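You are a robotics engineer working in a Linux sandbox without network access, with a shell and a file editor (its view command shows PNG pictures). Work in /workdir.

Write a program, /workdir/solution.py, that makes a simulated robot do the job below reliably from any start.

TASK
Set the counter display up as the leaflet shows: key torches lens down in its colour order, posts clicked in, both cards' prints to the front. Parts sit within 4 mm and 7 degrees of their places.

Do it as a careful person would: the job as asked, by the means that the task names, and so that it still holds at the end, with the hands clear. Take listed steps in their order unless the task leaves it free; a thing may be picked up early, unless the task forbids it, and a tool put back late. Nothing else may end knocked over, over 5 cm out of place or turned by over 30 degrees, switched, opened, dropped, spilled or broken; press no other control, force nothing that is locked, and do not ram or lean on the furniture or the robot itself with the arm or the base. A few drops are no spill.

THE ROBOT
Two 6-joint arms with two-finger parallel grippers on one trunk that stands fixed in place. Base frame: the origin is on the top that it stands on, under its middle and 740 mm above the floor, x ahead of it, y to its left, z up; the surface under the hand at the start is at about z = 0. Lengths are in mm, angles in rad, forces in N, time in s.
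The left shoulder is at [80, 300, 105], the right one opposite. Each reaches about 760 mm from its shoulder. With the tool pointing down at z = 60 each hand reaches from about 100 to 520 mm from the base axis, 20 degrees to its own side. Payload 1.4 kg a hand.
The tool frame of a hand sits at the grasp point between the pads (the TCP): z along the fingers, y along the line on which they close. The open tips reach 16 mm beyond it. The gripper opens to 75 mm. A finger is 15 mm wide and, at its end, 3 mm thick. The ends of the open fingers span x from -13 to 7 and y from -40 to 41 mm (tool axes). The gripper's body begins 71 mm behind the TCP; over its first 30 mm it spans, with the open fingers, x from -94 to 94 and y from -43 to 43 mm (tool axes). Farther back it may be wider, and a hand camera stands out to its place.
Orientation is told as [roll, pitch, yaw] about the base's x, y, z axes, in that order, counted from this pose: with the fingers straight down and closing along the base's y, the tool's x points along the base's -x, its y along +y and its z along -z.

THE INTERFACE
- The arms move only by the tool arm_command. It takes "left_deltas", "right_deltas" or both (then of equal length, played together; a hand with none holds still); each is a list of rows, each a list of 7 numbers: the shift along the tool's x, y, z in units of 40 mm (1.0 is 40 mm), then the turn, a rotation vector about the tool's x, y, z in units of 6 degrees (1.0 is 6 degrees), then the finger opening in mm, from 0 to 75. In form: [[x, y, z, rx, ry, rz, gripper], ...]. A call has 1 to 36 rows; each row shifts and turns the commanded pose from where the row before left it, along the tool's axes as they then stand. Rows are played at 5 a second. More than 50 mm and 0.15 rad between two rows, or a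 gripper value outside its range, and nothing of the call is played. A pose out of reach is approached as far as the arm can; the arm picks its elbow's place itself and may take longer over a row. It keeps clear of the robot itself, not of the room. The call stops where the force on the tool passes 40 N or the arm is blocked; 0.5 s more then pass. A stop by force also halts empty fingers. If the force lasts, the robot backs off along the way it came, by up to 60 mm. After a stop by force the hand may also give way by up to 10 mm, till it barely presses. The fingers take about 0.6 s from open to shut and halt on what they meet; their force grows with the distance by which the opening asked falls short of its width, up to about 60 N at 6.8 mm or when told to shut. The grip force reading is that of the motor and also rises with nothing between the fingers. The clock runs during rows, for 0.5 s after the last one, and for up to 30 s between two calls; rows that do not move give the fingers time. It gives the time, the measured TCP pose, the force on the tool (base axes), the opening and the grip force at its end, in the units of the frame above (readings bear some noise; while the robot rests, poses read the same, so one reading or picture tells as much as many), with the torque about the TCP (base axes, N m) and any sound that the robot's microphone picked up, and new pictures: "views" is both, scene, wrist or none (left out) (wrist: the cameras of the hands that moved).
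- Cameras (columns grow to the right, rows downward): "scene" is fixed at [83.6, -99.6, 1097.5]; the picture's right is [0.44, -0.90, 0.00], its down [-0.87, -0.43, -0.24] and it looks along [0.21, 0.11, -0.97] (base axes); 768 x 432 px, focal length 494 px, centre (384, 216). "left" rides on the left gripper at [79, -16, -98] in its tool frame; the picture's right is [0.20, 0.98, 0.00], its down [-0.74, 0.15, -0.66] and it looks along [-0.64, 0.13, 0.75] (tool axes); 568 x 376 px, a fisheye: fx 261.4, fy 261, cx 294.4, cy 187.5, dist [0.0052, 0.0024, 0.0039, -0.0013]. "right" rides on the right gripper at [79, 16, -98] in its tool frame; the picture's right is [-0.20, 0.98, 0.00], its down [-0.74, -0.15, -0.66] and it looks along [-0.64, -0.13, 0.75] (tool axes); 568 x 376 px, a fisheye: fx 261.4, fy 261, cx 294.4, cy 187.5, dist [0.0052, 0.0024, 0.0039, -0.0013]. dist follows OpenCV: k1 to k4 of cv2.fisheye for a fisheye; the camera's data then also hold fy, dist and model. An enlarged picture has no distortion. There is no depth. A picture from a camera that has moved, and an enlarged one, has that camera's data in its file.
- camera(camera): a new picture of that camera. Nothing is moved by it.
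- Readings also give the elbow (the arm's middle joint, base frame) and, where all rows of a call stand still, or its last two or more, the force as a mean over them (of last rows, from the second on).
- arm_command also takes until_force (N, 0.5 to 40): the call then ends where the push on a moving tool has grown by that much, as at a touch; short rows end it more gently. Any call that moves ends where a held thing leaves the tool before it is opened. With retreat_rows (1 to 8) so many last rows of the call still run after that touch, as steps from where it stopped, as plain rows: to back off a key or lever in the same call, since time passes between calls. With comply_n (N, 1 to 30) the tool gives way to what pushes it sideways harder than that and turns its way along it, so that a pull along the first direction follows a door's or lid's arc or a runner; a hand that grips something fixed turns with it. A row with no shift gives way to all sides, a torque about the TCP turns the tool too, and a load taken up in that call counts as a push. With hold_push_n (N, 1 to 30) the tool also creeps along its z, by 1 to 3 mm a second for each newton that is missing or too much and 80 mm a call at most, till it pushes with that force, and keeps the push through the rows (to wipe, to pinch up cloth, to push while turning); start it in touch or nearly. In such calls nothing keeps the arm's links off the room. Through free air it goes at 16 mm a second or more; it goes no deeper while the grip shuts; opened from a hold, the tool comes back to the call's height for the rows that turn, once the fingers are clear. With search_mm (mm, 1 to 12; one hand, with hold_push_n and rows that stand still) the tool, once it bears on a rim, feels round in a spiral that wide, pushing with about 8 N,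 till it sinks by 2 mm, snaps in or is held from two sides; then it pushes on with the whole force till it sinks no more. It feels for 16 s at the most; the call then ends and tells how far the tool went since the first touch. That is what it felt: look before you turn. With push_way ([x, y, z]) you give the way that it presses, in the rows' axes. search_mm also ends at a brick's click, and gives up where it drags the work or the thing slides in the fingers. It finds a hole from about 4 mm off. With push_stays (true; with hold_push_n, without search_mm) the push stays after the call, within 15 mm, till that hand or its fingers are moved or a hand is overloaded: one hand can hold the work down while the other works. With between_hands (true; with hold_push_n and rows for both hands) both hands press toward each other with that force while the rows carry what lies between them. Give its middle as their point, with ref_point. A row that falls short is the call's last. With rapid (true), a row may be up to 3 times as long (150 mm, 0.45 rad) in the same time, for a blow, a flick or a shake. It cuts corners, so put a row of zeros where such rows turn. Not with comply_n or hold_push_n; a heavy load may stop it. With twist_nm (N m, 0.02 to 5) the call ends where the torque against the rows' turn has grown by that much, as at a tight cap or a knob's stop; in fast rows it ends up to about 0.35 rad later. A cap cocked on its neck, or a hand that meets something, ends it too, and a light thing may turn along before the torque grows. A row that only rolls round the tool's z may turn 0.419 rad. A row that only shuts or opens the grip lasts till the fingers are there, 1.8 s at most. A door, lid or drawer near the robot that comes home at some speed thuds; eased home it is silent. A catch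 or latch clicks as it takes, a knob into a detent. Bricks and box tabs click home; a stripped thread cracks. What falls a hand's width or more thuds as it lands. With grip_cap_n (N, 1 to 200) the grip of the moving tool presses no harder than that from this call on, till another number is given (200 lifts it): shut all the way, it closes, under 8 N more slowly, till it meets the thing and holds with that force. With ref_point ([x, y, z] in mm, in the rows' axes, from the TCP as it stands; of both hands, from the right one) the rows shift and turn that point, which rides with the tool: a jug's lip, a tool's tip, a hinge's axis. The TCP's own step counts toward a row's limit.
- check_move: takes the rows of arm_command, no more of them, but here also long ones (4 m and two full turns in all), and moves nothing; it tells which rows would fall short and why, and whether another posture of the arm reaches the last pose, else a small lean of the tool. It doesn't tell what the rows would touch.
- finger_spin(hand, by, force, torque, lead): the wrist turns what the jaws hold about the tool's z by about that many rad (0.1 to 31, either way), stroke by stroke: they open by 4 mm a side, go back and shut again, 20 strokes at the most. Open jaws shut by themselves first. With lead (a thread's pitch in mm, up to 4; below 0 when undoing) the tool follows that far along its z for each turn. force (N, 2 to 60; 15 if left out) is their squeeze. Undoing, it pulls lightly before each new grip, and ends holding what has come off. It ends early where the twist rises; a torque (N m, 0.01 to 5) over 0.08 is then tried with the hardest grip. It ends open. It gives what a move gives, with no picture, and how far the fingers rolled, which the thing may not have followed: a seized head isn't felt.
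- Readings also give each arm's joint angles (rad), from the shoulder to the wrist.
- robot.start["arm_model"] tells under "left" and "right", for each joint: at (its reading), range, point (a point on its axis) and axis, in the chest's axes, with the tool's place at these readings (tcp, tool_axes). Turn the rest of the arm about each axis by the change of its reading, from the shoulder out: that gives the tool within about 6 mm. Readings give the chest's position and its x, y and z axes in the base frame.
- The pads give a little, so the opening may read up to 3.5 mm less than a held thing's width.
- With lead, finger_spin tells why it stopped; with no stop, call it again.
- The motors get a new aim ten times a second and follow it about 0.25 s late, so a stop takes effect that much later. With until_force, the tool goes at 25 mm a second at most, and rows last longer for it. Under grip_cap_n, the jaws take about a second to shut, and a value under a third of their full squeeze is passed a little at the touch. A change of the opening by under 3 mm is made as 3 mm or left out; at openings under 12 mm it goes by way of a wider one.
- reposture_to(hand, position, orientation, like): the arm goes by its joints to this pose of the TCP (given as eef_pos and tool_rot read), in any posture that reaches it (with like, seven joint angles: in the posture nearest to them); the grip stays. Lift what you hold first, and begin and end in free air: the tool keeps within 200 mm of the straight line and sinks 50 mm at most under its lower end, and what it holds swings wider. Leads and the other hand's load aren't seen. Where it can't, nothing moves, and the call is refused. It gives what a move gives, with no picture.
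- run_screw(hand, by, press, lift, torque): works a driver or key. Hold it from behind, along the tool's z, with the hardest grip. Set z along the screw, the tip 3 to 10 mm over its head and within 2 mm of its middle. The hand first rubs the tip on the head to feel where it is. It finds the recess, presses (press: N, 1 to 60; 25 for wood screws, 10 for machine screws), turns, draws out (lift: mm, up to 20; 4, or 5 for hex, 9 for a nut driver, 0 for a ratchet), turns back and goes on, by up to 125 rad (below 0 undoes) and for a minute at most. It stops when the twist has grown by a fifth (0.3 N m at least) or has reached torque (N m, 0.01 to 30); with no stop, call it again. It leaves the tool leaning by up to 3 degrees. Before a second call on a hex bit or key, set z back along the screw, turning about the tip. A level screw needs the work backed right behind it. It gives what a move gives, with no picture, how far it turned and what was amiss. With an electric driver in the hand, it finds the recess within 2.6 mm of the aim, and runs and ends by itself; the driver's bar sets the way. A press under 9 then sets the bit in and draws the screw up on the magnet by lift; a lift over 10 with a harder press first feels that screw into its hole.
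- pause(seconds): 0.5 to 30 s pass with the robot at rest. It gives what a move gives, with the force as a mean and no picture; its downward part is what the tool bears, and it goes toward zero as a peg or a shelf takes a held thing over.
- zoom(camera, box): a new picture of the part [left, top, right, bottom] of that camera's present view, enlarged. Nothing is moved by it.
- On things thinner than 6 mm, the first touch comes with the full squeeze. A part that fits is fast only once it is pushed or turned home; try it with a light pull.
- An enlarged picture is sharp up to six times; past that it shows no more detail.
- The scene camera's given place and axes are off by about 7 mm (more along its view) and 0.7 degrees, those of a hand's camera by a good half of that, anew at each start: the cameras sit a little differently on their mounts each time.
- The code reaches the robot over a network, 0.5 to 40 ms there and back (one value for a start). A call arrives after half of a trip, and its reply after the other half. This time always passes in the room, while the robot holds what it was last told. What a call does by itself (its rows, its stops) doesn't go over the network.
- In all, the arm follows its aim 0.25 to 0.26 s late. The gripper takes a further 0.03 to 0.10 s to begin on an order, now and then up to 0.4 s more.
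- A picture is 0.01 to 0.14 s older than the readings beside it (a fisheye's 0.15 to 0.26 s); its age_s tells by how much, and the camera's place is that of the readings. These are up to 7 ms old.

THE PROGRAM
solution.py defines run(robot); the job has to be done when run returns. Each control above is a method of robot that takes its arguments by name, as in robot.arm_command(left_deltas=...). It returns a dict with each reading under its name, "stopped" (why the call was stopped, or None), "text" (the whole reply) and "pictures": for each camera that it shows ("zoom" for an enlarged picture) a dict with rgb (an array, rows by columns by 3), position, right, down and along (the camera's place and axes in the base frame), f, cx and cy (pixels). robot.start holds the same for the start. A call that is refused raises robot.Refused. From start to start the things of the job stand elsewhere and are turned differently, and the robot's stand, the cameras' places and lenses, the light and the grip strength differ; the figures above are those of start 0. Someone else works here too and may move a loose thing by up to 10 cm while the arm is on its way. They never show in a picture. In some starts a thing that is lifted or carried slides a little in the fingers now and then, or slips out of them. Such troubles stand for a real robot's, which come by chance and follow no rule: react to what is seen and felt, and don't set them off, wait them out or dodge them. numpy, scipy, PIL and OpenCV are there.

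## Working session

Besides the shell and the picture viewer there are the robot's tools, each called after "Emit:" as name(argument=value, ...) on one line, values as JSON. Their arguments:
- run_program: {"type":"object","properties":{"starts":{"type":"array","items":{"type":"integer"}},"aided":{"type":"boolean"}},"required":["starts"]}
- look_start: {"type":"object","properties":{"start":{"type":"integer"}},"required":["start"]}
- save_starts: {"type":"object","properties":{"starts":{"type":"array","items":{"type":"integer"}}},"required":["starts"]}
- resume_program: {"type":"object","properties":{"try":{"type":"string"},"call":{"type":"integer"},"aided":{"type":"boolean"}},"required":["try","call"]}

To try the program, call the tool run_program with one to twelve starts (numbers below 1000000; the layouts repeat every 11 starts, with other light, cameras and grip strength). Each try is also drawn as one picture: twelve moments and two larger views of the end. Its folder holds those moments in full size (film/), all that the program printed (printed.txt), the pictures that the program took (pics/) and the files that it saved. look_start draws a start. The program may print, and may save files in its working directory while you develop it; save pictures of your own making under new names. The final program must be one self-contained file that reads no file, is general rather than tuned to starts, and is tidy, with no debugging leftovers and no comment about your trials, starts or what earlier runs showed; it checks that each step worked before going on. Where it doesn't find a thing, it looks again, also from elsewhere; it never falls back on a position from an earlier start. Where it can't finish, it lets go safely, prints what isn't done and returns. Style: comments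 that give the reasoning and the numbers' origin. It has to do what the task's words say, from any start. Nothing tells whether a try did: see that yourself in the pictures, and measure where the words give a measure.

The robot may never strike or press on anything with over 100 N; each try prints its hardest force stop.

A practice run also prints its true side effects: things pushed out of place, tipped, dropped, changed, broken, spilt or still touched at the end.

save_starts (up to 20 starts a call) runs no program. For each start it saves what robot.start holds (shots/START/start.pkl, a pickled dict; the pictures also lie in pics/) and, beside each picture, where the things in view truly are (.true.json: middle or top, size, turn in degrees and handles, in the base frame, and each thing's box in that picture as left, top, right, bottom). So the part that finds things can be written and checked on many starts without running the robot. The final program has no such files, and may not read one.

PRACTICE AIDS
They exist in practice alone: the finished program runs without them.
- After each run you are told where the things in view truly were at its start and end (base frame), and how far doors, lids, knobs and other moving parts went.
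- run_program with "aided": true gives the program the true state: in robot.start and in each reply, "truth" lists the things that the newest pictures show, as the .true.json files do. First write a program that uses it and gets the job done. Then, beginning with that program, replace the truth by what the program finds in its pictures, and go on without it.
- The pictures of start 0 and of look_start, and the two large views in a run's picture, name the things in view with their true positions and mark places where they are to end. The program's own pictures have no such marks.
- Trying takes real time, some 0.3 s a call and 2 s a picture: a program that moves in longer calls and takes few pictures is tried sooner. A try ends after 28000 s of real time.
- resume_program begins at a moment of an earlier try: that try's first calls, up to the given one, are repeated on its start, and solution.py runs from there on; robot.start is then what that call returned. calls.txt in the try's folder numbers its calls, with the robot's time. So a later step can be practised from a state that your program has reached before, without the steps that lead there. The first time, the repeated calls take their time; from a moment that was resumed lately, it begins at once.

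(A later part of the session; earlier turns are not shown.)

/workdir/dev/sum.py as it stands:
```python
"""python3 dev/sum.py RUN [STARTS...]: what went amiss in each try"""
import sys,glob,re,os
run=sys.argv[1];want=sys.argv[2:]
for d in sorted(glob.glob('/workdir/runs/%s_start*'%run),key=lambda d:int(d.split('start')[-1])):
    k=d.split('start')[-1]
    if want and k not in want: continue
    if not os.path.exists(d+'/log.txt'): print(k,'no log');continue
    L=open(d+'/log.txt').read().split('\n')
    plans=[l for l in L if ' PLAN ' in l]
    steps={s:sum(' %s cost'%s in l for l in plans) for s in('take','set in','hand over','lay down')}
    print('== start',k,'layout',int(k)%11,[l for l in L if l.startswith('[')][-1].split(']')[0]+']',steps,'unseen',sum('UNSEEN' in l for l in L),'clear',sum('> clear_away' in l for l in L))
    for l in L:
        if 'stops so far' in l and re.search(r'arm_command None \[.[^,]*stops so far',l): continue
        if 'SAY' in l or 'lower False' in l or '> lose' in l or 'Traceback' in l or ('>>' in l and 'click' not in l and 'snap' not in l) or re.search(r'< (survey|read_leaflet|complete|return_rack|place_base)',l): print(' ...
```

Emit:
run_program(starts=[182,183,184,185,186,187,188,189,190,191,192,193])

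```text
start 182: the program ran to its end; ended at 1249 s after 877 calls; force stops 0; side effects: none; picture: runs/048_start182/film.png
truly, at the start (base frame, mm): display base middle [358.0, -270.0, 15.0], turned 164.0 degrees; low step middle [138.0, -498.0, 12.0], turned 130.0 degrees; key torch middle [369.0, -13.0, 11.0], turned 83.0 degrees; key torch middle [281.0, -110.0, 11.0], turned 71.0 degrees; key torch middle [408.0, 148.0, 11.0], turned 96.0 degrees; key torch middle [225.0, 41.0, 11.0], turned 81.0 degrees; tall step middle [349.0, -521.0, 24.0], turned 68.0 degrees; key torch middle [264.0, -33.0, 11.0], turned 84.0 degrees; key torch middle [468.0, 13.0, 11.0], turned 98.0 degrees; key torch middle [337.0, 68.0, 11.0], turned 74.0 degrees; key torch middle [385.0, -118.0, 11.0], turned 102.0 degrees; post cap middle [129.0, -225.0, 8.0], turned 156.0 degrees; post cap middle [383.0, 246.0, 8.0], turned 77.0 degrees; header card middle [539.0, -538.0, 36.0], turned -103.0 degrees; price card middle [489.0, -526.0, 23.0], turned -103.0 degrees; display post middle [512.0, -429.0, 84.0], turned -103.0 degrees
truly, at the end (base frame, mm): display base middle [354.0, -288.0, 15.0], turned -169.0 degrees; low step middle [348.0, -261.0, 22.0], turned -169.0 degrees; key torch middle [335.0, -314.0, 74.0], turned -171.0 degrees; key torch middle [287.0, -322.0, 74.0], turned -170.0 degrees; key torch middle [325.0, -265.0, 50.0], turned -170.0 degrees; key torch middle [278.0, -274.0, 50.0], turned -170.0 degrees; tall step middle [358.0, -309.0, 34.0], turned -169.0 degrees; key torch middle [429.0, -296.0, 74.0], turned -171.0 degrees; key torch middle [382.0, -304.0, 74.0], turned -170.0 degrees; key torch middle [419.0, -246.0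, 50.0], turned -172.0 degrees; key torch middle [372.0, -257.0, 50.0], turned -170.0 degrees; post cap middle [464.0, -328.0, 165.0], turned 11.0 degrees; post cap middle [267.0, -365.0, 165.0], turned -169.0 degrees; header card middle [366.0, -346.0, 125.0], turned -169.0 degrees; price card middle [343.0, -227.0, 27.0], turned -169.0 degrees; display post middle [463.0, -327.0, 88.0], turned -170.0 degrees
The display is set up.
real 1993 s; misses 1.0/1 0.3/0 0.9/2 0.7/1 0.7/1 0.5/2 0.7/3 0.8/1 0.4/1 0.6/1 0.2/0 0.1/0 0.5/1 0.3/0 0.3/0 0.4/0

start 183: the program ran to its end; ended at 1342 s after 908 calls; force stops 0; side effects: none; picture: runs/048_start183/film.png
truly, at the start (base frame, mm): display base middle [270.0, -238.0, 15.0], turned -92.0 degrees; low step middle [29.0, -484.0, 12.0], turned -54.0 degrees; key torch middle [421.0, -8.0, 11.0], turned 89.0 degrees; key torch middle [123.0, -103.0, 11.0], turned 96.0 degrees; key torch middle [422.0, 186.0, 11.0], turned 89.0 degrees; key torch middle [127.0, 22.0, 11.0], turned 112.0 degrees; tall step middle [275.0, -489.0, 24.0], turned -68.0 degrees; key torch middle [240.0, 1.0, 11.0], turned 89.0 degrees; key torch middle [328.0, 139.0, 11.0], turned 46.0 degrees; key torch middle [165.0, 196.0, 11.0], turned 96.0 degrees; key torch middle [327.0, -55.0, 11.0], turned 54.0 degrees; post cap middle [437.0, 74.0, 8.0], turned 68.0 degrees; post cap middle [451.0, -163.0, 8.0], turned 35.0 degrees; header card middle [480.0, -438.0, 36.0], turned -116.0 degrees; price card middle [432.0, -414.0, 23.0], turned -116.0 degrees; display post middle [477.0, -325.0, 84.0], turned -116.0 degrees
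truly, at the end (base frame, mm): display base middle [293.0, -271.0, 15.0], turned -25.0 degrees; low step middle [281.0, -297.0, 22.0], turned -25.0 degrees; key torch middle [323.0, -262.0, 74.0], turned -29.0 degrees; key torch middle [259.0, -288.0, 50.0], turned -26.0 degrees; key torch middle [303.0, -307.0, 50.0], turned -32.0 degrees; tall step middle [302.0, -252.0, 34.0], turned -24.0 degrees; key torch middle [236.0, -222.0, 74.0], turned -25.0 degrees; key torch middle [347.0, -327.0, 50.0], turned -26.0 degrees; key torch middle [216.0, -267.0, 50.0], turned -25.0 degrees; key torch middle [367.0, -282.0, 74.0], turned -25.0 degrees; post cap middle [408.0, -259.0, 165.0], turned -24.0 degrees; post cap middle [226.0, -176.0, 165.0], turned 156.0 degrees; header card middle [318.0, -217.0, 125.0], turned -25.0 degrees; price card middle [266.0, -328.0, 27.0], turned -25.0 degrees; display post middle [226.0, -176.0, 88.0], turned -25.0 degrees; display post middle [408.0, -259.0, 88.0], turned -25.0 degrees
The display is set up.
real 2159 s; misses 0.6/0 0.5/0 0.8/1 0.5/1 0.3/4 0.6/1 0.7/2 0.6/1 0.5/2 0.8/1 0.0/0 0.0/0 0.7/0 0.2/0 0.3/0 0.6/0

start 184: the program ran to its end; ended at 1205 s after 835 calls; force stops 0; side effects: none; picture: runs/048_start184/film.png
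truly, at the start (base frame, mm): display base middle [288.0, -79.0, 15.0], turned 169.0 degrees; low step middle [171.0, -371.0, 12.0], turned -87.0 degrees; key torch middle [361.0, 180.0, 11.0], turned 81.0 degrees; key torch middle [122.0, 70.0, 11.0], turned 46.0 degrees; key torch middle [324.0, 327.0, 11.0], turned 65.0 degrees; key torch middle [163.0, 242.0, 11.0], turned 75.0 degrees; tall step middle [244.0, -401.0, 24.0], turned 88.0 degrees; key torch middle [229.0, 96.0, 11.0], turned 97.0 degrees; key torch middle [443.0, 155.0, 11.0], turned 82.0 degrees; key torch middle [226.0, 346.0, 11.0], turned 59.0 degrees; key torch middle [318.0, 58.0, 11.0], turned 95.0 degrees; post cap middle [384.0, 255.0, 8.0], turned 169.0 degrees; post cap middle [426.0, 62.0, 8.0], turned 149.0 degrees; header card middle [421.0, -399.0, 36.0], turned -114.0 degrees; price card middle [373.0, -378.0, 23.0], turned -114.0 degrees; display post middle [414.0, -285.0, 84.0], turned -114.0 degrees
truly, at the end (base frame, mm): display base middle [310.0, -112.0, 15.0], turned 10.0 degrees; low step middle [315.0, -140.0, 22.0], turned -170.0 degrees; key torch middle [331.0, -86.0, 74.0], turned 9.0 degrees; key torch middle [292.0, -144.0, 50.0], turned 9.0 degrees; key torch middle [339.0, -136.0, 50.0], turned 8.0 degrees; key torch middle [387.0, -128.0, 50.0], turned 8.0 degrees; tall step middle [307.0, -91.0, 34.0], turned -170.0 degrees; key torch middle [236.0, -103.0, 74.0], turned 9.0 degrees; key torch middle [283.0, -94.0, 74.0], turned 9.0 degrees; key torch middle [245.0, -151.0, 50.0], turned 8.0 degrees; key torch middle [378.0, -78.0, 74.0], turned 9.0 degrees; post cap middle [398.0, -37.0, 165.0], turned -170.0 degrees; post cap middle [201.0, -71.0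, 165.0], turned -170.0 degrees; header card middle [300.0, -53.0, 125.0], turned 10.0 degrees; price card middle [321.0, -173.0, 27.0], turned 10.0 degrees; display post middle [398.0, -36.0, 88.0], turned 11.0 degrees
The display is set up.
real 1983 s; misses 0.7/0 0.7/0 0.9/2 0.4/1 0.6/1 0.6/1 0.7/2 0.8/2 0.7/1 0.5/2 0.0/0 0.1/0 0.2/0 0.1/0 0.3/0 0.5/0

start 185: the program ran to its end; ended at 1185 s after 836 calls; force stops 0; side effects: none; picture: runs/048_start185/film.png
truly, at the start (base frame, mm): display base middle [385.0, 217.0, 15.0], turned -85.0 degrees; low step middle [140.0, 146.0, 12.0], turned -152.0 degrees; key torch middle [380.0, 482.0, 11.0], turned 66.0 degrees; key torch middle [240.0, 392.0, 11.0], turned 104.0 degrees; key torch middle [409.0, 624.0, 11.0], turned 107.0 degrees; key torch middle [277.0, 543.0, 11.0], turned 80.0 degrees; tall step middle [239.0, -143.0, 24.0], turned -40.0 degrees; key torch middle [238.0, 472.0, 11.0], turned 96.0 degrees; key torch middle [380.0, 548.0, 11.0], turned 79.0 degrees; key torch middle [309.0, 652.0, 11.0], turned 91.0 degrees; key torch middle [363.0, 409.0, 11.0], turned 86.0 degrees; post cap middle [209.0, 313.0, 8.0], turned 92.0 degrees; post cap middle [220.0, 607.0, 8.0], turned 128.0 degrees; header card middle [521.0, -47.0, 36.0], turned -70.0 degrees; price card middle [472.0, -65.0, 23.0], turned -70.0 degrees; display post middle [437.0, 29.0, 84.0], turned -70.0 degrees
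truly, at the end (base frame, mm): display base middle [235.0, -51.0, 15.0], turned -95.0 degrees; low step middle [205.0, -49.0, 22.0], turned 85.0 degrees; key torch middle [253.0, -77.0, 74.0], turned -98.0 degrees; key torch middle [249.0, -124.0, 74.0], turned -96.0 degrees; key torch middle [203.0, -73.0, 50.0], turned -95.0 degrees; key torch middle [257.0, -28.0, 74.0], turned -95.0 degrees; tall step middle [255.0, -52.0, 34.0], turned 85.0 degrees; key torch middle [261.0, 19.0, 74.0], turned -96.0 degrees; key torch middle [199.0, -120.0, 50.0], turned -96.0 degrees; key torch middle [212.0, 23.0, 50.0], turned -96.0 degrees; key torch middle [207.0, -25.0, 50.0], turned -96.0 degrees; post cap middle [302.0, 43.0, 165.0], turned -95.0 degrees; post cap middle [284.0, -156.0, 165.0], turned 85.0 degrees; header card middle [294.0, -57.0, 125.0], turned -95.0 degrees; price card middle [172.0, -44.0, 27.0], turned -95.0 degrees; display post middle [302.0, 44.0, 88.0], turned -95.0 degrees
The display is set up.
real 1952 s; misses 0.8/0 0.7/0 0.8/1 0.6/1 0.4/0 0.7/2 0.3/1 0.9/1 0.8/2 0.9/1 0.1/0 0.1/0 0.6/0 0.4/0 0.4/0 0.6/0

start 186: the program ran to its end; ended at 1153 s after 853 calls; force stops 0; side effects: none; picture: runs/048_start186/film.png
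truly, at the start (base frame, mm): display base middle [340.0, -273.0, 15.0], turned 27.0 degrees; low step middle [80.0, -477.0, 12.0], turned 159.0 degrees; key torch middle [389.0, -13.0, 11.0], turned 79.0 degrees; key torch middle [265.0, -100.0, 11.0], turned 69.0 degrees; key torch middle [413.0, 156.0, 11.0], turned 100.0 degrees; key torch middle [287.0, 39.0, 11.0], turned 77.0 degrees; tall step middle [355.0, -537.0, 24.0], turned -116.0 degrees; key torch middle [269.0, -25.0, 11.0], turned 73.0 degrees; key torch middle [447.0, 64.0, 11.0], turned 77.0 degrees; key torch middle [280.0, 107.0, 11.0], turned 77.0 degrees; key torch middle [401.0, -106.0, 11.0], turned 89.0 degrees; post cap middle [151.0, 85.0, 8.0], turned 50.0 degrees; post cap middle [153.0, -76.0, 8.0], turned 133.0 degrees; header card middle [610.0, -525.0, 36.0], turned -109.0 degrees; price card middle [561.0, -508.0, 23.0], turned -109.0 degrees; display post middle [593.0, -414.0, 84.0], turned -109.0 degrees
truly, at the end (base frame, mm): display base middle [378.0, -295.0, 15.0], turned -19.0 degrees; low step middle [369.0, -323.0, 22.0], turned -19.0 degrees; key torch middle [407.0, -284.0, 74.0], turned -21.0 degrees; key torch middle [347.0, -316.0, 50.0], turned -20.0 degrees; key torch middle [392.0, -331.0, 50.0], turned -20.0 degrees; key torch middle [362.0, -269.0, 74.0], turned -20.0 degrees; tall step middle [385.0, -275.0, 34.0], turned 161.0 degrees; key torch middle [316.0, -253.0, 74.0], turned -19.0 degrees; key torch middle [437.0, -346.0, 50.0], turned -20.0 degrees; key torch middle [301.0, -301.0, 50.0], turned -20.0 degrees; key torch middle [453.0, -299.0, 74.0], turned -20.0 degrees; post cap middle [492.0, -271.0, 165.0], turned -19.0 degrees; post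 cap middle [303.0, -208.0, 165.0], turned -19.0 degrees; header card middle [398.0, -239.0, 125.0], turned -19.0 degrees; price card middle [359.0, -355.0, 27.0], turned -19.0 degrees; display post middle [303.0, -207.0, 88.0], turned -19.0 degrees
The display is set up.
real 1860 s; misses 0.6/0 0.5/0 0.5/1 0.6/1 0.4/2 0.6/1 0.5/1 0.8/1 0.5/1 1.1/1 0.0/0 0.1/0 0.5/0 0.3/0 0.4/0 0.8/0

start 187: the program ran to its end; ended at 1089 s after 815 calls; force stops 0; side effects: none; picture: runs/048_start187/film.png
truly, at the start (base frame, mm): display base middle [355.0, -84.0, 15.0], turned 93.0 degrees; low step middle [602.0, -240.0, 12.0], turned 94.0 degrees; key torch middle [373.0, 182.0, 11.0], turned 66.0 degrees; key torch middle [186.0, 28.0, 11.0], turned 61.0 degrees; key torch middle [480.0, 201.0, 11.0], turned 98.0 degrees; key torch middle [259.0, 244.0, 11.0], turned 87.0 degrees; tall step middle [206.0, -347.0, 24.0], turned -81.0 degrees; key torch middle [262.0, 103.0, 11.0], turned 89.0 degrees; key torch middle [394.0, 289.0, 11.0], turned 69.0 degrees; key torch middle [233.0, 332.0, 11.0], turned 88.0 degrees; key torch middle [408.0, 95.0, 11.0], turned 95.0 degrees; post cap middle [479.0, -34.0, 8.0], turned -23.0 degrees; post cap middle [181.0, 134.0, 8.0], turned -72.0 degrees; header card middle [466.0, -356.0, 36.0], turned -82.0 degrees; price card middle [415.0, -363.0, 23.0], turned -82.0 degrees; display post middle [401.0, -264.0, 84.0], turned -82.0 degrees
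truly, at the end (base frame, mm): display base middle [287.0, -98.0, 15.0], turned 16.0 degrees; low step middle [295.0, -127.0, 22.0], turned -165.0 degrees; key torch middle [305.0, -73.0, 74.0], turned 15.0 degrees; key torch middle [272.0, -134.0, 50.0], turned 14.0 degrees; key torch middle [317.0, -121.0, 50.0], turned 14.0 degrees; key torch middle [259.0, -86.0, 74.0], turned 15.0 degrees; tall step middle [282.0, -79.0, 34.0], turned 16.0 degrees; key torch middle [213.0, -99.0, 74.0], turned 15.0 degrees; key torch middle [364.0, -108.0, 50.0], turned 15.0 degrees; key torch middle [226.0, -146.0, 50.0], turned 15.0 degrees; key torch middle [352.0, -60.0, 74.0], turned 15.0 degrees; post cap middle [368.0, -14.0, 165.0], turned 15.0 degrees; post cap middle [175.0, -68.0, 165.0], turned 15.0 degrees; header card middle [271.0, -41.0, 125.0], turned 16.0 degrees; price card middle [305.0, -159.0, 27.0], turned 15.0 degrees; display post middle [175.0, -69.0, 88.0], turned 15.0 degrees
The display is set up.
real 1826 s; misses 0.8/1 0.8/1 0.7/1 0.6/1 0.9/1 0.9/1 0.7/2 0.7/1 0.5/0 0.6/2 0.1/0 0.2/1 0.8/1 0.7/0 0.2/1 0.7/0

start 188: the program ran to its end; ended at 1213 s after 868 calls; force stops 0; side effects: none; picture: runs/048_start188/film.png
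truly, at the start (base frame, mm): display base middle [362.0, -108.0, 15.0], turned 4.0 degrees; low step middle [107.0, -107.0, 12.0], turned -86.0 degrees; key torch middle [478.0, 150.0, 11.0], turned 90.0 degrees; key torch middle [186.0, 78.0, 11.0], turned 93.0 degrees; key torch middle [406.0, 331.0, 11.0], turned 71.0 degrees; key torch middle [195.0, 231.0, 11.0], turned 60.0 degrees; tall step middle [220.0, -460.0, 24.0], turned -103.0 degrees; key torch middle [290.0, 183.0, 11.0], turned 69.0 degrees; key torch middle [414.0, 254.0, 11.0], turned 75.0 degrees; key torch middle [299.0, 342.0, 11.0], turned 35.0 degrees; key torch middle [485.0, 37.0, 11.0], turned 107.0 degrees; post cap middle [480.0, 284.0, 8.0], turned 47.0 degrees; post cap middle [311.0, 57.0, 8.0], turned -121.0 degrees; header card middle [586.0, -257.0, 36.0], turned -92.0 degrees; price card middle [534.0, -256.0, 23.0], turned -92.0 degrees; display post middle [537.0, -156.0, 84.0], turned -92.0 degrees
truly, at the end (base frame, mm): display base middle [329.0, -133.0, 15.0], turned 0.0 degrees; low step middle [329.0, -162.0, 22.0], turned 0.0 degrees; key torch middle [354.0, -112.0, 74.0], turned -1.0 degrees; key torch middle [304.0, -162.0, 50.0], turned 1.0 degrees; key torch middle [354.0, -162.0, 50.0], turned 1.0 degrees; key torch middle [306.0, -113.0, 74.0], turned -1.0 degrees; tall step middle [330.0, -112.0, 34.0], turned 0.0 degrees; key torch middle [258.0, -113.0, 74.0], turned -1.0 degrees; key torch middle [402.0, -162.0, 50.0], turned 0.0 degrees; key torch middle [257.0, -162.0, 50.0], turned 1.0 degrees; key torch middle [402.0, -112.0, 74.0], turned 0.0 degrees; post cap middle [430.0, -75.0, 165.0], turned 0.0 degrees; post cap middle [229.0, -74.0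, 165.0], turned -1.0 degrees; header card middle [329.0, -74.0, 125.0], turned 0.0 degrees; price card middle [329.0, -196.0, 27.0], turned 0.0 degrees; display post middle [230.0, -74.0, 88.0], turned -1.0 degrees
The display is set up.
real 2028 s; misses 0.6/0 0.3/0 0.6/1 0.4/2 0.6/1 0.7/1 0.2/1 0.6/3 0.6/4 0.7/3 0.1/0 0.0/0 0.5/0 0.5/0 0.4/0 0.6/0

start 189: the program ran to its end; ended at 1307 s after 890 calls; force stops 0; side effects: none; picture: runs/048_start189/film.png
truly, at the start (base frame, mm): display base middle [269.0, -273.0, 15.0], turned -12.0 degrees; low step middle [99.0, -493.0, 12.0], turned -46.0 degrees; key torch middle [418.0, -14.0, 11.0], turned 77.0 degrees; key torch middle [280.0, -130.0, 11.0], turned 101.0 degrees; key torch middle [384.0, 110.0, 11.0], turned 71.0 degrees; key torch middle [254.0, 39.0, 11.0], turned 77.0 degrees; tall step middle [432.0, -525.0, 24.0], turned -66.0 degrees; key torch middle [157.0, -66.0, 11.0], turned 98.0 degrees; key torch middle [407.0, 47.0, 11.0], turned 81.0 degrees; key torch middle [206.0, 118.0, 11.0], turned 95.0 degrees; key torch middle [385.0, -117.0, 11.0], turned 108.0 degrees; post cap middle [301.0, 196.0, 8.0], turned 16.0 degrees; post cap middle [452.0, 111.0, 8.0], turned 66.0 degrees; header card middle [581.0, -475.0, 36.0], turned -93.0 degrees; price card middle [529.0, -472.0, 23.0], turned -93.0 degrees; display post middle [534.0, -372.0, 84.0], turned -93.0 degrees
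truly, at the end (base frame, mm): display base middle [311.0, -288.0, 15.0], turned -6.0 degrees; low step middle [308.0, -318.0, 22.0], turned 174.0 degrees; key torch middle [336.0, -271.0, 74.0], turned -8.0 degrees; key torch middle [285.0, -316.0, 50.0], turned -8.0 degrees; key torch middle [332.0, -321.0, 50.0], turned -12.0 degrees; key torch middle [288.0, -266.0, 74.0], turned -9.0 degrees; tall step middle [313.0, -268.0, 34.0], turned -6.0 degrees; key torch middle [241.0, -261.0, 74.0], turned -5.0 degrees; key torch middle [380.0, -325.0, 50.0], turned -7.0 degrees; key torch middle [236.0, -311.0, 50.0], turned -7.0 degrees; key torch middle [384.0, -276.0, 74.0], turned -7.0 degrees; post cap middle [417.0, -241.0, 165.0], turned -6.0 degrees; post cap middle [218.0, -219.0, 165.0], turned -6.0 degrees; header card middle [317.0, -230.0, 125.0], turned -6.0 degrees; price card middle [304.0, -351.0, 27.0], turned -6.0 degrees; display post middle [218.0, -219.0, 88.0], turned -6.0 degrees
The display is set up.
real 2047 s; misses 0.4/0 0.7/0 0.7/1 0.4/1 0.8/1 0.7/1 0.8/1 0.8/1 0.6/3 0.9/1 0.1/0 0.1/0 0.7/0 0.3/0 0.4/0 0.6/0

start 190: the program ran to its end; ended at 1081 s after 824 calls; force stops 0; side effects: none; picture: runs/048_start190/film.png
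truly, at the start (base frame, mm): display base middle [278.0, -273.0, 15.0], turned -54.0 degrees; low step middle [569.0, -508.0, 12.0], turned 91.0 degrees; key torch middle [384.0, -24.0, 11.0], turned 74.0 degrees; key torch middle [284.0, -87.0, 11.0], turned 84.0 degrees; key torch middle [469.0, 136.0, 11.0], turned 32.0 degrees; key torch middle [164.0, 26.0, 11.0], turned 69.0 degrees; tall step middle [171.0, -471.0, 24.0], turned -178.0 degrees; key torch middle [283.0, 18.0, 11.0], turned 61.0 degrees; key torch middle [469.0, -29.0, 11.0], turned 89.0 degrees; key torch middle [335.0, 132.0, 11.0], turned 47.0 degrees; key torch middle [406.0, -95.0, 11.0], turned 84.0 degrees; post cap middle [100.0, -105.0, 8.0], turned 120.0 degrees; post cap middle [483.0, -137.0, 8.0], turned -82.0 degrees; header card middle [463.0, -568.0, 36.0], turned -94.0 degrees; price card middle [411.0, -564.0, 23.0], turned -94.0 degrees; display post middle [418.0, -465.0, 84.0], turned -94.0 degrees
truly, at the end (base frame, mm): display base middle [326.0, -273.0, 15.0], turned -20.0 degrees; low step middle [316.0, -301.0, 22.0], turned 160.0 degrees; key torch middle [356.0, -262.0, 74.0], turned -21.0 degrees; key torch middle [294.0, -293.0, 50.0], turned -21.0 degrees; key torch middle [339.0, -309.0, 50.0], turned -21.0 degrees; key torch middle [383.0, -325.0, 50.0], turned -20.0 degrees; tall step middle [333.0, -253.0, 34.0], turned 160.0 degrees; key torch middle [266.0, -229.0, 74.0], turned -21.0 degrees; key torch middle [311.0, -246.0, 74.0], turned -21.0 degrees; key torch middle [248.0, -277.0, 50.0], turned -20.0 degrees; key torch middle [401.0, -278.0, 74.0], turned -21.0 degrees; post cap middle [251.0, -184.0, 165.0], turned 160.0 degrees; post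 cap middle [440.0, -252.0, 165.0], turned 160.0 degrees; header card middle [346.0, -218.0, 125.0], turned -20.0 degrees; price card middle [304.0, -333.0, 27.0], turned -20.0 degrees; display post middle [252.0, -184.0, 88.0], turned -20.0 degrees
The display is set up.
real 1679 s; misses 0.4/0 0.8/0 0.7/1 0.7/1 0.5/1 0.7/1 0.2/2 0.7/1 0.5/2 0.4/1 0.1/0 0.1/0 0.4/0 0.4/0 0.3/0 0.6/0

start 191: the program ran to its end; ended at 1264 s after 846 calls; force stops 0; side effects: none; picture: runs/048_start191/film.png
truly, at the start (base frame, mm): display base middle [182.0, 107.0, 15.0], turned 83.0 degrees; low step middle [261.0, -107.0, 12.0], turned -20.0 degrees; key torch middle [406.0, 386.0, 11.0], turned 75.0 degrees; key torch middle [382.0, 200.0, 11.0], turned 82.0 degrees; key torch middle [401.0, 516.0, 11.0], turned 63.0 degrees; key torch middle [194.0, 345.0, 11.0], turned 71.0 degrees; tall step middle [398.0, 60.0, 24.0], turned -158.0 degrees; key torch middle [287.0, 396.0, 11.0], turned 92.0 degrees; key torch middle [385.0, 448.0, 11.0], turned 81.0 degrees; key torch middle [206.0, 487.0, 11.0], turned 75.0 degrees; key torch middle [403.0, 316.0, 11.0], turned 59.0 degrees; post cap middle [572.0, 38.0, 8.0], turned 120.0 degrees; post cap middle [233.0, 570.0, 8.0], turned 64.0 degrees; header card middle [489.0, -168.0, 36.0], turned -90.0 degrees; price card middle [437.0, -169.0, 23.0], turned -90.0 degrees; display post middle [437.0, -69.0, 84.0], turned -90.0 degrees
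truly, at the end (base frame, mm): display base middle [250.0, 19.0, 15.0], turned 37.0 degrees; low step middle [268.0, -4.0, 22.0], turned -143.0 degrees; key torch middle [257.0, 49.0, 74.0], turned 33.0 degrees; key torch middle [294.0, 79.0, 74.0], turned 36.0 degrees; key torch middle [286.0, 11.0, 50.0], turned 36.0 degrees; key torch middle [219.0, 21.0, 74.0], turned 36.0 degrees; tall step middle [237.0, 36.0, 34.0], turned -143.0 degrees; key torch middle [180.0, -9.0, 74.0], turned 37.0 degrees; key torch middle [325.0, 39.0, 50.0], turned 36.0 degrees; key torch middle [210.0, -48.0, 50.0], turned 35.0 degrees; key torch middle [249.0, -18.0, 50.0], turned 36.0 degrees; post cap middle [135.0, 5.0, 165.0], turned 37.0 degrees; post cap middle [295.0, 126.0, 165.0], turned -143.0 degrees; header card middle [214.0, 66.0, 125.0], turned 37.0 degrees; price card middle [288.0, -31.0, 27.0], turned 37.0 degrees; display post middle [135.0, 6.0, 88.0], turned 37.0 degrees
The display is set up.
real 2115 s; misses 0.3/0 0.3/0 0.9/1 0.6/2 0.8/2 0.8/1 1.1/1 0.7/2 0.7/1 0.5/1 0.1/0 0.2/0 0.7/0 0.1/0 0.5/0 0.4/0

start 192: the program ran to its end; ended at 1149 s after 831 calls; force stops 0; side effects: none; picture: runs/048_start192/film.png
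truly, at the start (base frame, mm): display base middle [261.0, -278.0, 15.0], turned -126.0 degrees; low step middle [145.0, -503.0, 12.0], turned -33.0 degrees; key torch middle [413.0, -17.0, 11.0], turned 75.0 degrees; key torch middle [303.0, -100.0, 11.0], turned 79.0 degrees; key torch middle [411.0, 154.0, 11.0], turned 48.0 degrees; key torch middle [285.0, 48.0, 11.0], turned 81.0 degrees; tall step middle [347.0, -541.0, 24.0], turned -97.0 degrees; key torch middle [291.0, -27.0, 11.0], turned 76.0 degrees; key torch middle [372.0, 81.0, 11.0], turned 79.0 degrees; key torch middle [187.0, 67.0, 11.0], turned 61.0 degrees; key torch middle [399.0, -101.0, 11.0], turned 74.0 degrees; post cap middle [440.0, -253.0, 8.0], turned -86.0 degrees; post cap middle [122.0, -89.0, 8.0], turned 95.0 degrees; header card middle [534.0, -541.0, 36.0], turned -61.0 degrees; price card middle [488.0, -566.0, 23.0], turned -61.0 degrees; display post middle [440.0, -478.0, 84.0], turned -61.0 degrees
truly, at the end (base frame, mm): display base middle [324.0, -255.0, 15.0], turned -19.0 degrees; low step middle [314.0, -282.0, 22.0], turned 161.0 degrees; key torch middle [352.0, -242.0, 74.0], turned -20.0 degrees; key torch middle [291.0, -274.0, 50.0], turned -20.0 degrees; key torch middle [336.0, -289.0, 50.0], turned -20.0 degrees; key torch middle [307.0, -227.0, 74.0], turned -20.0 degrees; tall step middle [330.0, -235.0, 34.0], turned -19.0 degrees; key torch middle [261.0, -211.0, 74.0], turned -20.0 degrees; key torch middle [382.0, -305.0, 50.0], turned -20.0 degrees; key torch middle [246.0, -259.0, 50.0], turned -19.0 degrees; key torch middle [398.0, -258.0, 74.0], turned -19.0 degrees; post cap middle [437.0, -231.0, 165.0], turned -19.0 degrees; post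 cap middle [247.0, -167.0, 165.0], turned 161.0 degrees; header card middle [343.0, -199.0, 125.0], turned -19.0 degrees; price card middle [303.0, -314.0, 27.0], turned -19.0 degrees; display post middle [248.0, -167.0, 88.0], turned -19.0 degrees
The display is set up.
real 1797 s; misses 0.3/0 0.5/0 0.4/1 0.6/1 0.3/1 0.4/1 0.5/1 0.7/1 0.5/2 0.7/0 0.0/0 0.1/0 0.5/0 0.4/0 0.4/0 0.6/0

start 193: the program ran to its end; ended at 1051 s after 719 calls; force stops 0; side effects: none; picture: runs/048_start193/film.png
truly, at the start (base frame, mm): display base middle [358.0, -270.0, 15.0], turned 164.0 degrees; low step middle [138.0, -498.0, 12.0], turned 130.0 degrees; key torch middle [369.0, -13.0, 11.0], turned 83.0 degrees; key torch middle [281.0, -110.0, 11.0], turned 71.0 degrees; key torch middle [408.0, 148.0, 11.0], turned 96.0 degrees; key torch middle [225.0, 41.0, 11.0], turned 81.0 degrees; tall step middle [349.0, -521.0, 24.0], turned 68.0 degrees; key torch middle [264.0, -33.0, 11.0], turned 84.0 degrees; key torch middle [468.0, 13.0, 11.0], turned 98.0 degrees; key torch middle [337.0, 68.0, 11.0], turned 74.0 degrees; key torch middle [385.0, -118.0, 11.0], turned 102.0 degrees; post cap middle [129.0, -225.0, 8.0], turned 156.0 degrees; post cap middle [383.0, 246.0, 8.0], turned 77.0 degrees; header card middle [539.0, -538.0, 36.0], turned -103.0 degrees; price card middle [489.0, -526.0, 23.0], turned -103.0 degrees; display post middle [512.0, -429.0, 84.0], turned -103.0 degrees
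truly, at the end (base frame, mm): display base middle [349.0, -279.0, 15.0], turned -167.0 degrees; low step middle [342.0, -251.0, 22.0], turned -167.0 degrees; key torch middle [331.0, -304.0, 74.0], turned -168.0 degrees; key torch middle [284.0, -315.0, 74.0], turned -168.0 degrees; key torch middle [319.0, -256.0, 50.0], turned -168.0 degrees; key torch middle [272.0, -267.0, 50.0], turned -167.0 degrees; tall step middle [354.0, -299.0, 34.0], turned -167.0 degrees; key torch middle [425.0, -282.0, 74.0], turned -167.0 degrees; key torch middle [378.0, -294.0, 74.0], turned -168.0 degrees; key torch middle [412.0, -234.0, 50.0], turned -168.0 degrees; key torch middle [365.0, -246.0, 50.0], turned -168.0 degrees; post cap middle [383.0, 246.0, 8.0], turned 77.0 degrees; header card middle [362.0, -336.0, 125.0], turned -167.0 degrees; price card middle [492.0, -524.0, 23.0], turned -99.0 degrees; display post middle [459.0, -314.0, 88.0], turned -167.0 degrees; display post middle [265.0, -360.0, 88.0], turned -167.0 degrees
Stopped: the cap could not be brought to its place.
Not in place: cap, cap, price card
real 2077 s; misses 0.6/0 0.8/0 0.4/1 0.5/1 0.3/2 0.6/1 0.6/1 0.7/0 0.6/1 0.8/1 0.1/0 0.0/0 0.3/1
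```

```bash
cd /workdir; python3 dev/sum.py 048 | cut -c1-170 | grep -v "< \(survey\|read_leaflet\|complete\|return_rack\|place_base\)"; grep -n "cap" runs/048_start193/log.txt | cut -c1-200 | head -60
```

```text
== start 182 layout 6 [318 c877 1993s] {'take': 19, 'set in': 17, 'hand over': 8, 'lay down': 2} unseen 9 clear 0
== start 183 layout 7 [348 c908 2159s] {'take': 16, 'set in': 16, 'hand over': 8, 'lay down': 0} unseen 7 clear 0
    [51 c71 246s] > lose tall step
    [310 c809 1978s] < lower False
== start 184 layout 8 [317 c835 1983s] {'take': 18, 'set in': 16, 'hand over': 8, 'lay down': 2} unseen 8 clear 0
== start 185 layout 9 [330 c836 1952s] {'take': 18, 'set in': 16, 'hand over': 9, 'lay down': 0} unseen 5 clear 1
    [93 c166 447s] > lose tall step
    [93 c166 447s] SAY the tall step is not where it was; trying again
    [129 c264 633s]   >> arm_command stopped in row 6 (left hand): the held thing left the tool; the commanded pose is now the measured one ['stopped in row 6 (left hand)
    [129 c264 633s] SAY the purple torch has left the left hand; trying again
    [129 c265 634s] > lose purple torch
== start 186 layout 10 [322 c853 1860s] {'take': 17, 'set in': 16, 'hand over': 8, 'lay down': 0} unseen 8 clear 0
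    [265 c718 1552s] > lose cap
    [265 c718 1552s] SAY the cap is not where it was; trying again
== start 187 layout 0 [301 c815 1826s] {'take': 17, 'set in': 16, 'hand over': 8, 'lay down': 1} unseen 4 clear 0
== start 188 layout 1 [312 c868 2028s] {'take': 18, 'set in': 16, 'hand over': 8, 'lay down': 2} unseen 8 clear 0
== start 189 layout 2 [322 c890 2047s] {'take': 18, 'set in': 16, 'hand over': 10, 'lay down': 0} unseen 3 clear 0
    [119 c270 611s]   >> arm_command stopped in row 1 (left hand): the held thing left the tool; the commanded pose is now the measured one ['stopped in row 1 (left hand)
    [119 c270 611s] SAY the red torch has left the left hand; trying again
    [119 c271 612s] > lose red torch
    [175 c459 1002s]   >> arm_command stopped in row 4 (left hand): the held thing left the tool; the commanded pose is now the measured one ['stopped in row 4 (left hand
    [175 c459 1002s] SAY the yellow torch has left the left hand; trying again
    [175 c460 1003s] > lose yellow torch
== start 190 layout 3 [302 c824 1679s] {'take': 16, 'set in': 16, 'hand over': 8, 'lay down': 0} unseen 5 clear 0
== start 191 layout 4 [324 c846 2115s] {'take': 17, 'set in': 16, 'hand over': 8, 'lay down': 1} unseen 8 clear 3
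    [67 c102 344s] SAY no free way for the left arm; trying again
== start 192 layout 5 [308 c831 1797s] {'take': 16, 'set in': 16, 'hand over': 8, 'lay down': 0} unseen 10 clear 2
== start 193 layout 6 [267 c719 2077s] {'take': 13, 'set in': 13, 'hand over': 8, 'lay down': 0} unseen 8 clear 0
    [264 c703 1647s] SAY no grasp brings the cap to its place; trying again
    [264 c703 1701s] SAY no grasp brings the cap to its place; trying again
    [264 c703 1747s] SAY no grasp brings the cap to its place; trying again
    [264 c703 1780s] SAY no grasp brings the cap to its place; trying again
    [264 c703 1809s] SAY no grasp brings the cap to its place; trying again
    [264 c703 1841s] SAY no grasp brings the cap to its place; trying again
    [264 c703 1872s] SAY no grasp brings the cap to its place; trying again
    [264 c703 1892s] SAY no grasp brings the cap to its place; trying again
    [264 c703 1920s] SAY no grasp brings the cap to its place; trying again
    [264 c703 1945s] SAY no grasp brings the cap to its place; trying again
    [264 c703 1969s] SAY no grasp brings the cap to its place; trying again
    [264 c703 1997s] SAY no grasp brings the cap to its place; trying again
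    [264 c703 2013s] SAY no grasp brings the cap to its place; trying again
    [264 c703 2028s] SAY no grasp brings the cap to its place; trying again
    [264 c703 2043s] SAY no grasp brings the cap to its place; trying again
12:[8 c16 75s]   rec scene cap [402. 259.   8.] True match 0.92 colour 0.96 (388 248 -0 | -0 -0 77)
15:[11 c19 84s]   rec scene cap [ 657. -302.   10.] False  
16:[13 c21 101s]   rec scene cap [ 642. -309.   10.] False  
22:[21 c30 146s]   rec scene cap [461.  -6.   8.] False  
23:[23 c32 159s]   rec scene cap [468.  -1.   8.] False  
24:[24 c33 160s]   rec scene cap [ 651. -310.   10.] False  
25:[25 c34 162s]   rec scene cap [ 563. -291.    8.] False  
28:[31 c42 195s]   rec scene cap [  93. -315.    8.] False  
29:[32 c43 197s]   rec scene cap [469.  -0.   8.] False  
30:[33 c44 199s]   rec scene cap [ 658. -310.   10.] False  
31:[35 c46 205s]   rec scene cap [  96. -313.    8.] False  
32:[36 c47 207s]   rec scene cap [468.  -1.   8.] False  
33:[37 c48 209s]   rec scene cap [  2. -46.   8.] False  
34:[39 c50 216s]   rec scene cap [469.  -1.   8.] False  
37:[43 c55 231s]   rec right cap [ 124. -223.    8.] True match 0.84 colour 0.98 (125 -223 0 | 0 -0 156)
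64:[65 c82 281s]   fit right cap match 0.95 surprise 3 n 343 moved 2.4/0.2
67:[68 c87 290s]   fit left cap match 0.87 surprise 5 n 257 moved 5.9/0.8
68:[68 c87 290s]   fit left cap match 0.86 surprise 2 n 256 moved 5.8/0.6
88:[71 c91 296s] cap True (373 249 -0 | -0 0 77) 
89:[71 c91 296s] cap True (121 -224 0 | 0 0 156) 
935:[264 c703 1647s] SAY no grasp brings the cap to its place; trying again
936:[264 c703 1701s] SAY no grasp brings the cap to its place; trying again
937:[264 c703 1747s] SAY no grasp brings the cap to its place; trying again
938:[264 c703 1780s] SAY no grasp brings the cap to its place; trying again
939:[264 c703 1809s] SAY no grasp brings the cap to its place; trying again
940:[264 c703 1841s] SAY no grasp brings the cap to its place; trying again
941:[264 c703 1872s] SAY no grasp brings the cap to its place; trying again
942:[264 c703 1892s] SAY no grasp brings the cap to its place; trying again
943:[264 c703 1920s] SAY no grasp brings the cap to its place; trying again
944:[264 c703 1945s] SAY no grasp brings the cap to its place; trying again
945:[264 c703 1969s] SAY no grasp brings the cap to its place; trying again
946:[264 c703 1997s] SAY no grasp brings the cap to its place; trying again
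947:[264 c703 2013s] SAY no grasp brings the cap to its place; trying again
948:[264 c703 2028s] SAY no grasp brings the cap to its place; trying again
949:[264 c703 2043s] SAY no grasp brings the cap to its place; trying again
986:[267 c719 2077s] cap True (371 250 -0 | -0 0 77) 
987:[267 c719 2077s] cap True (120 -224 0 | 0 0 157) 
```

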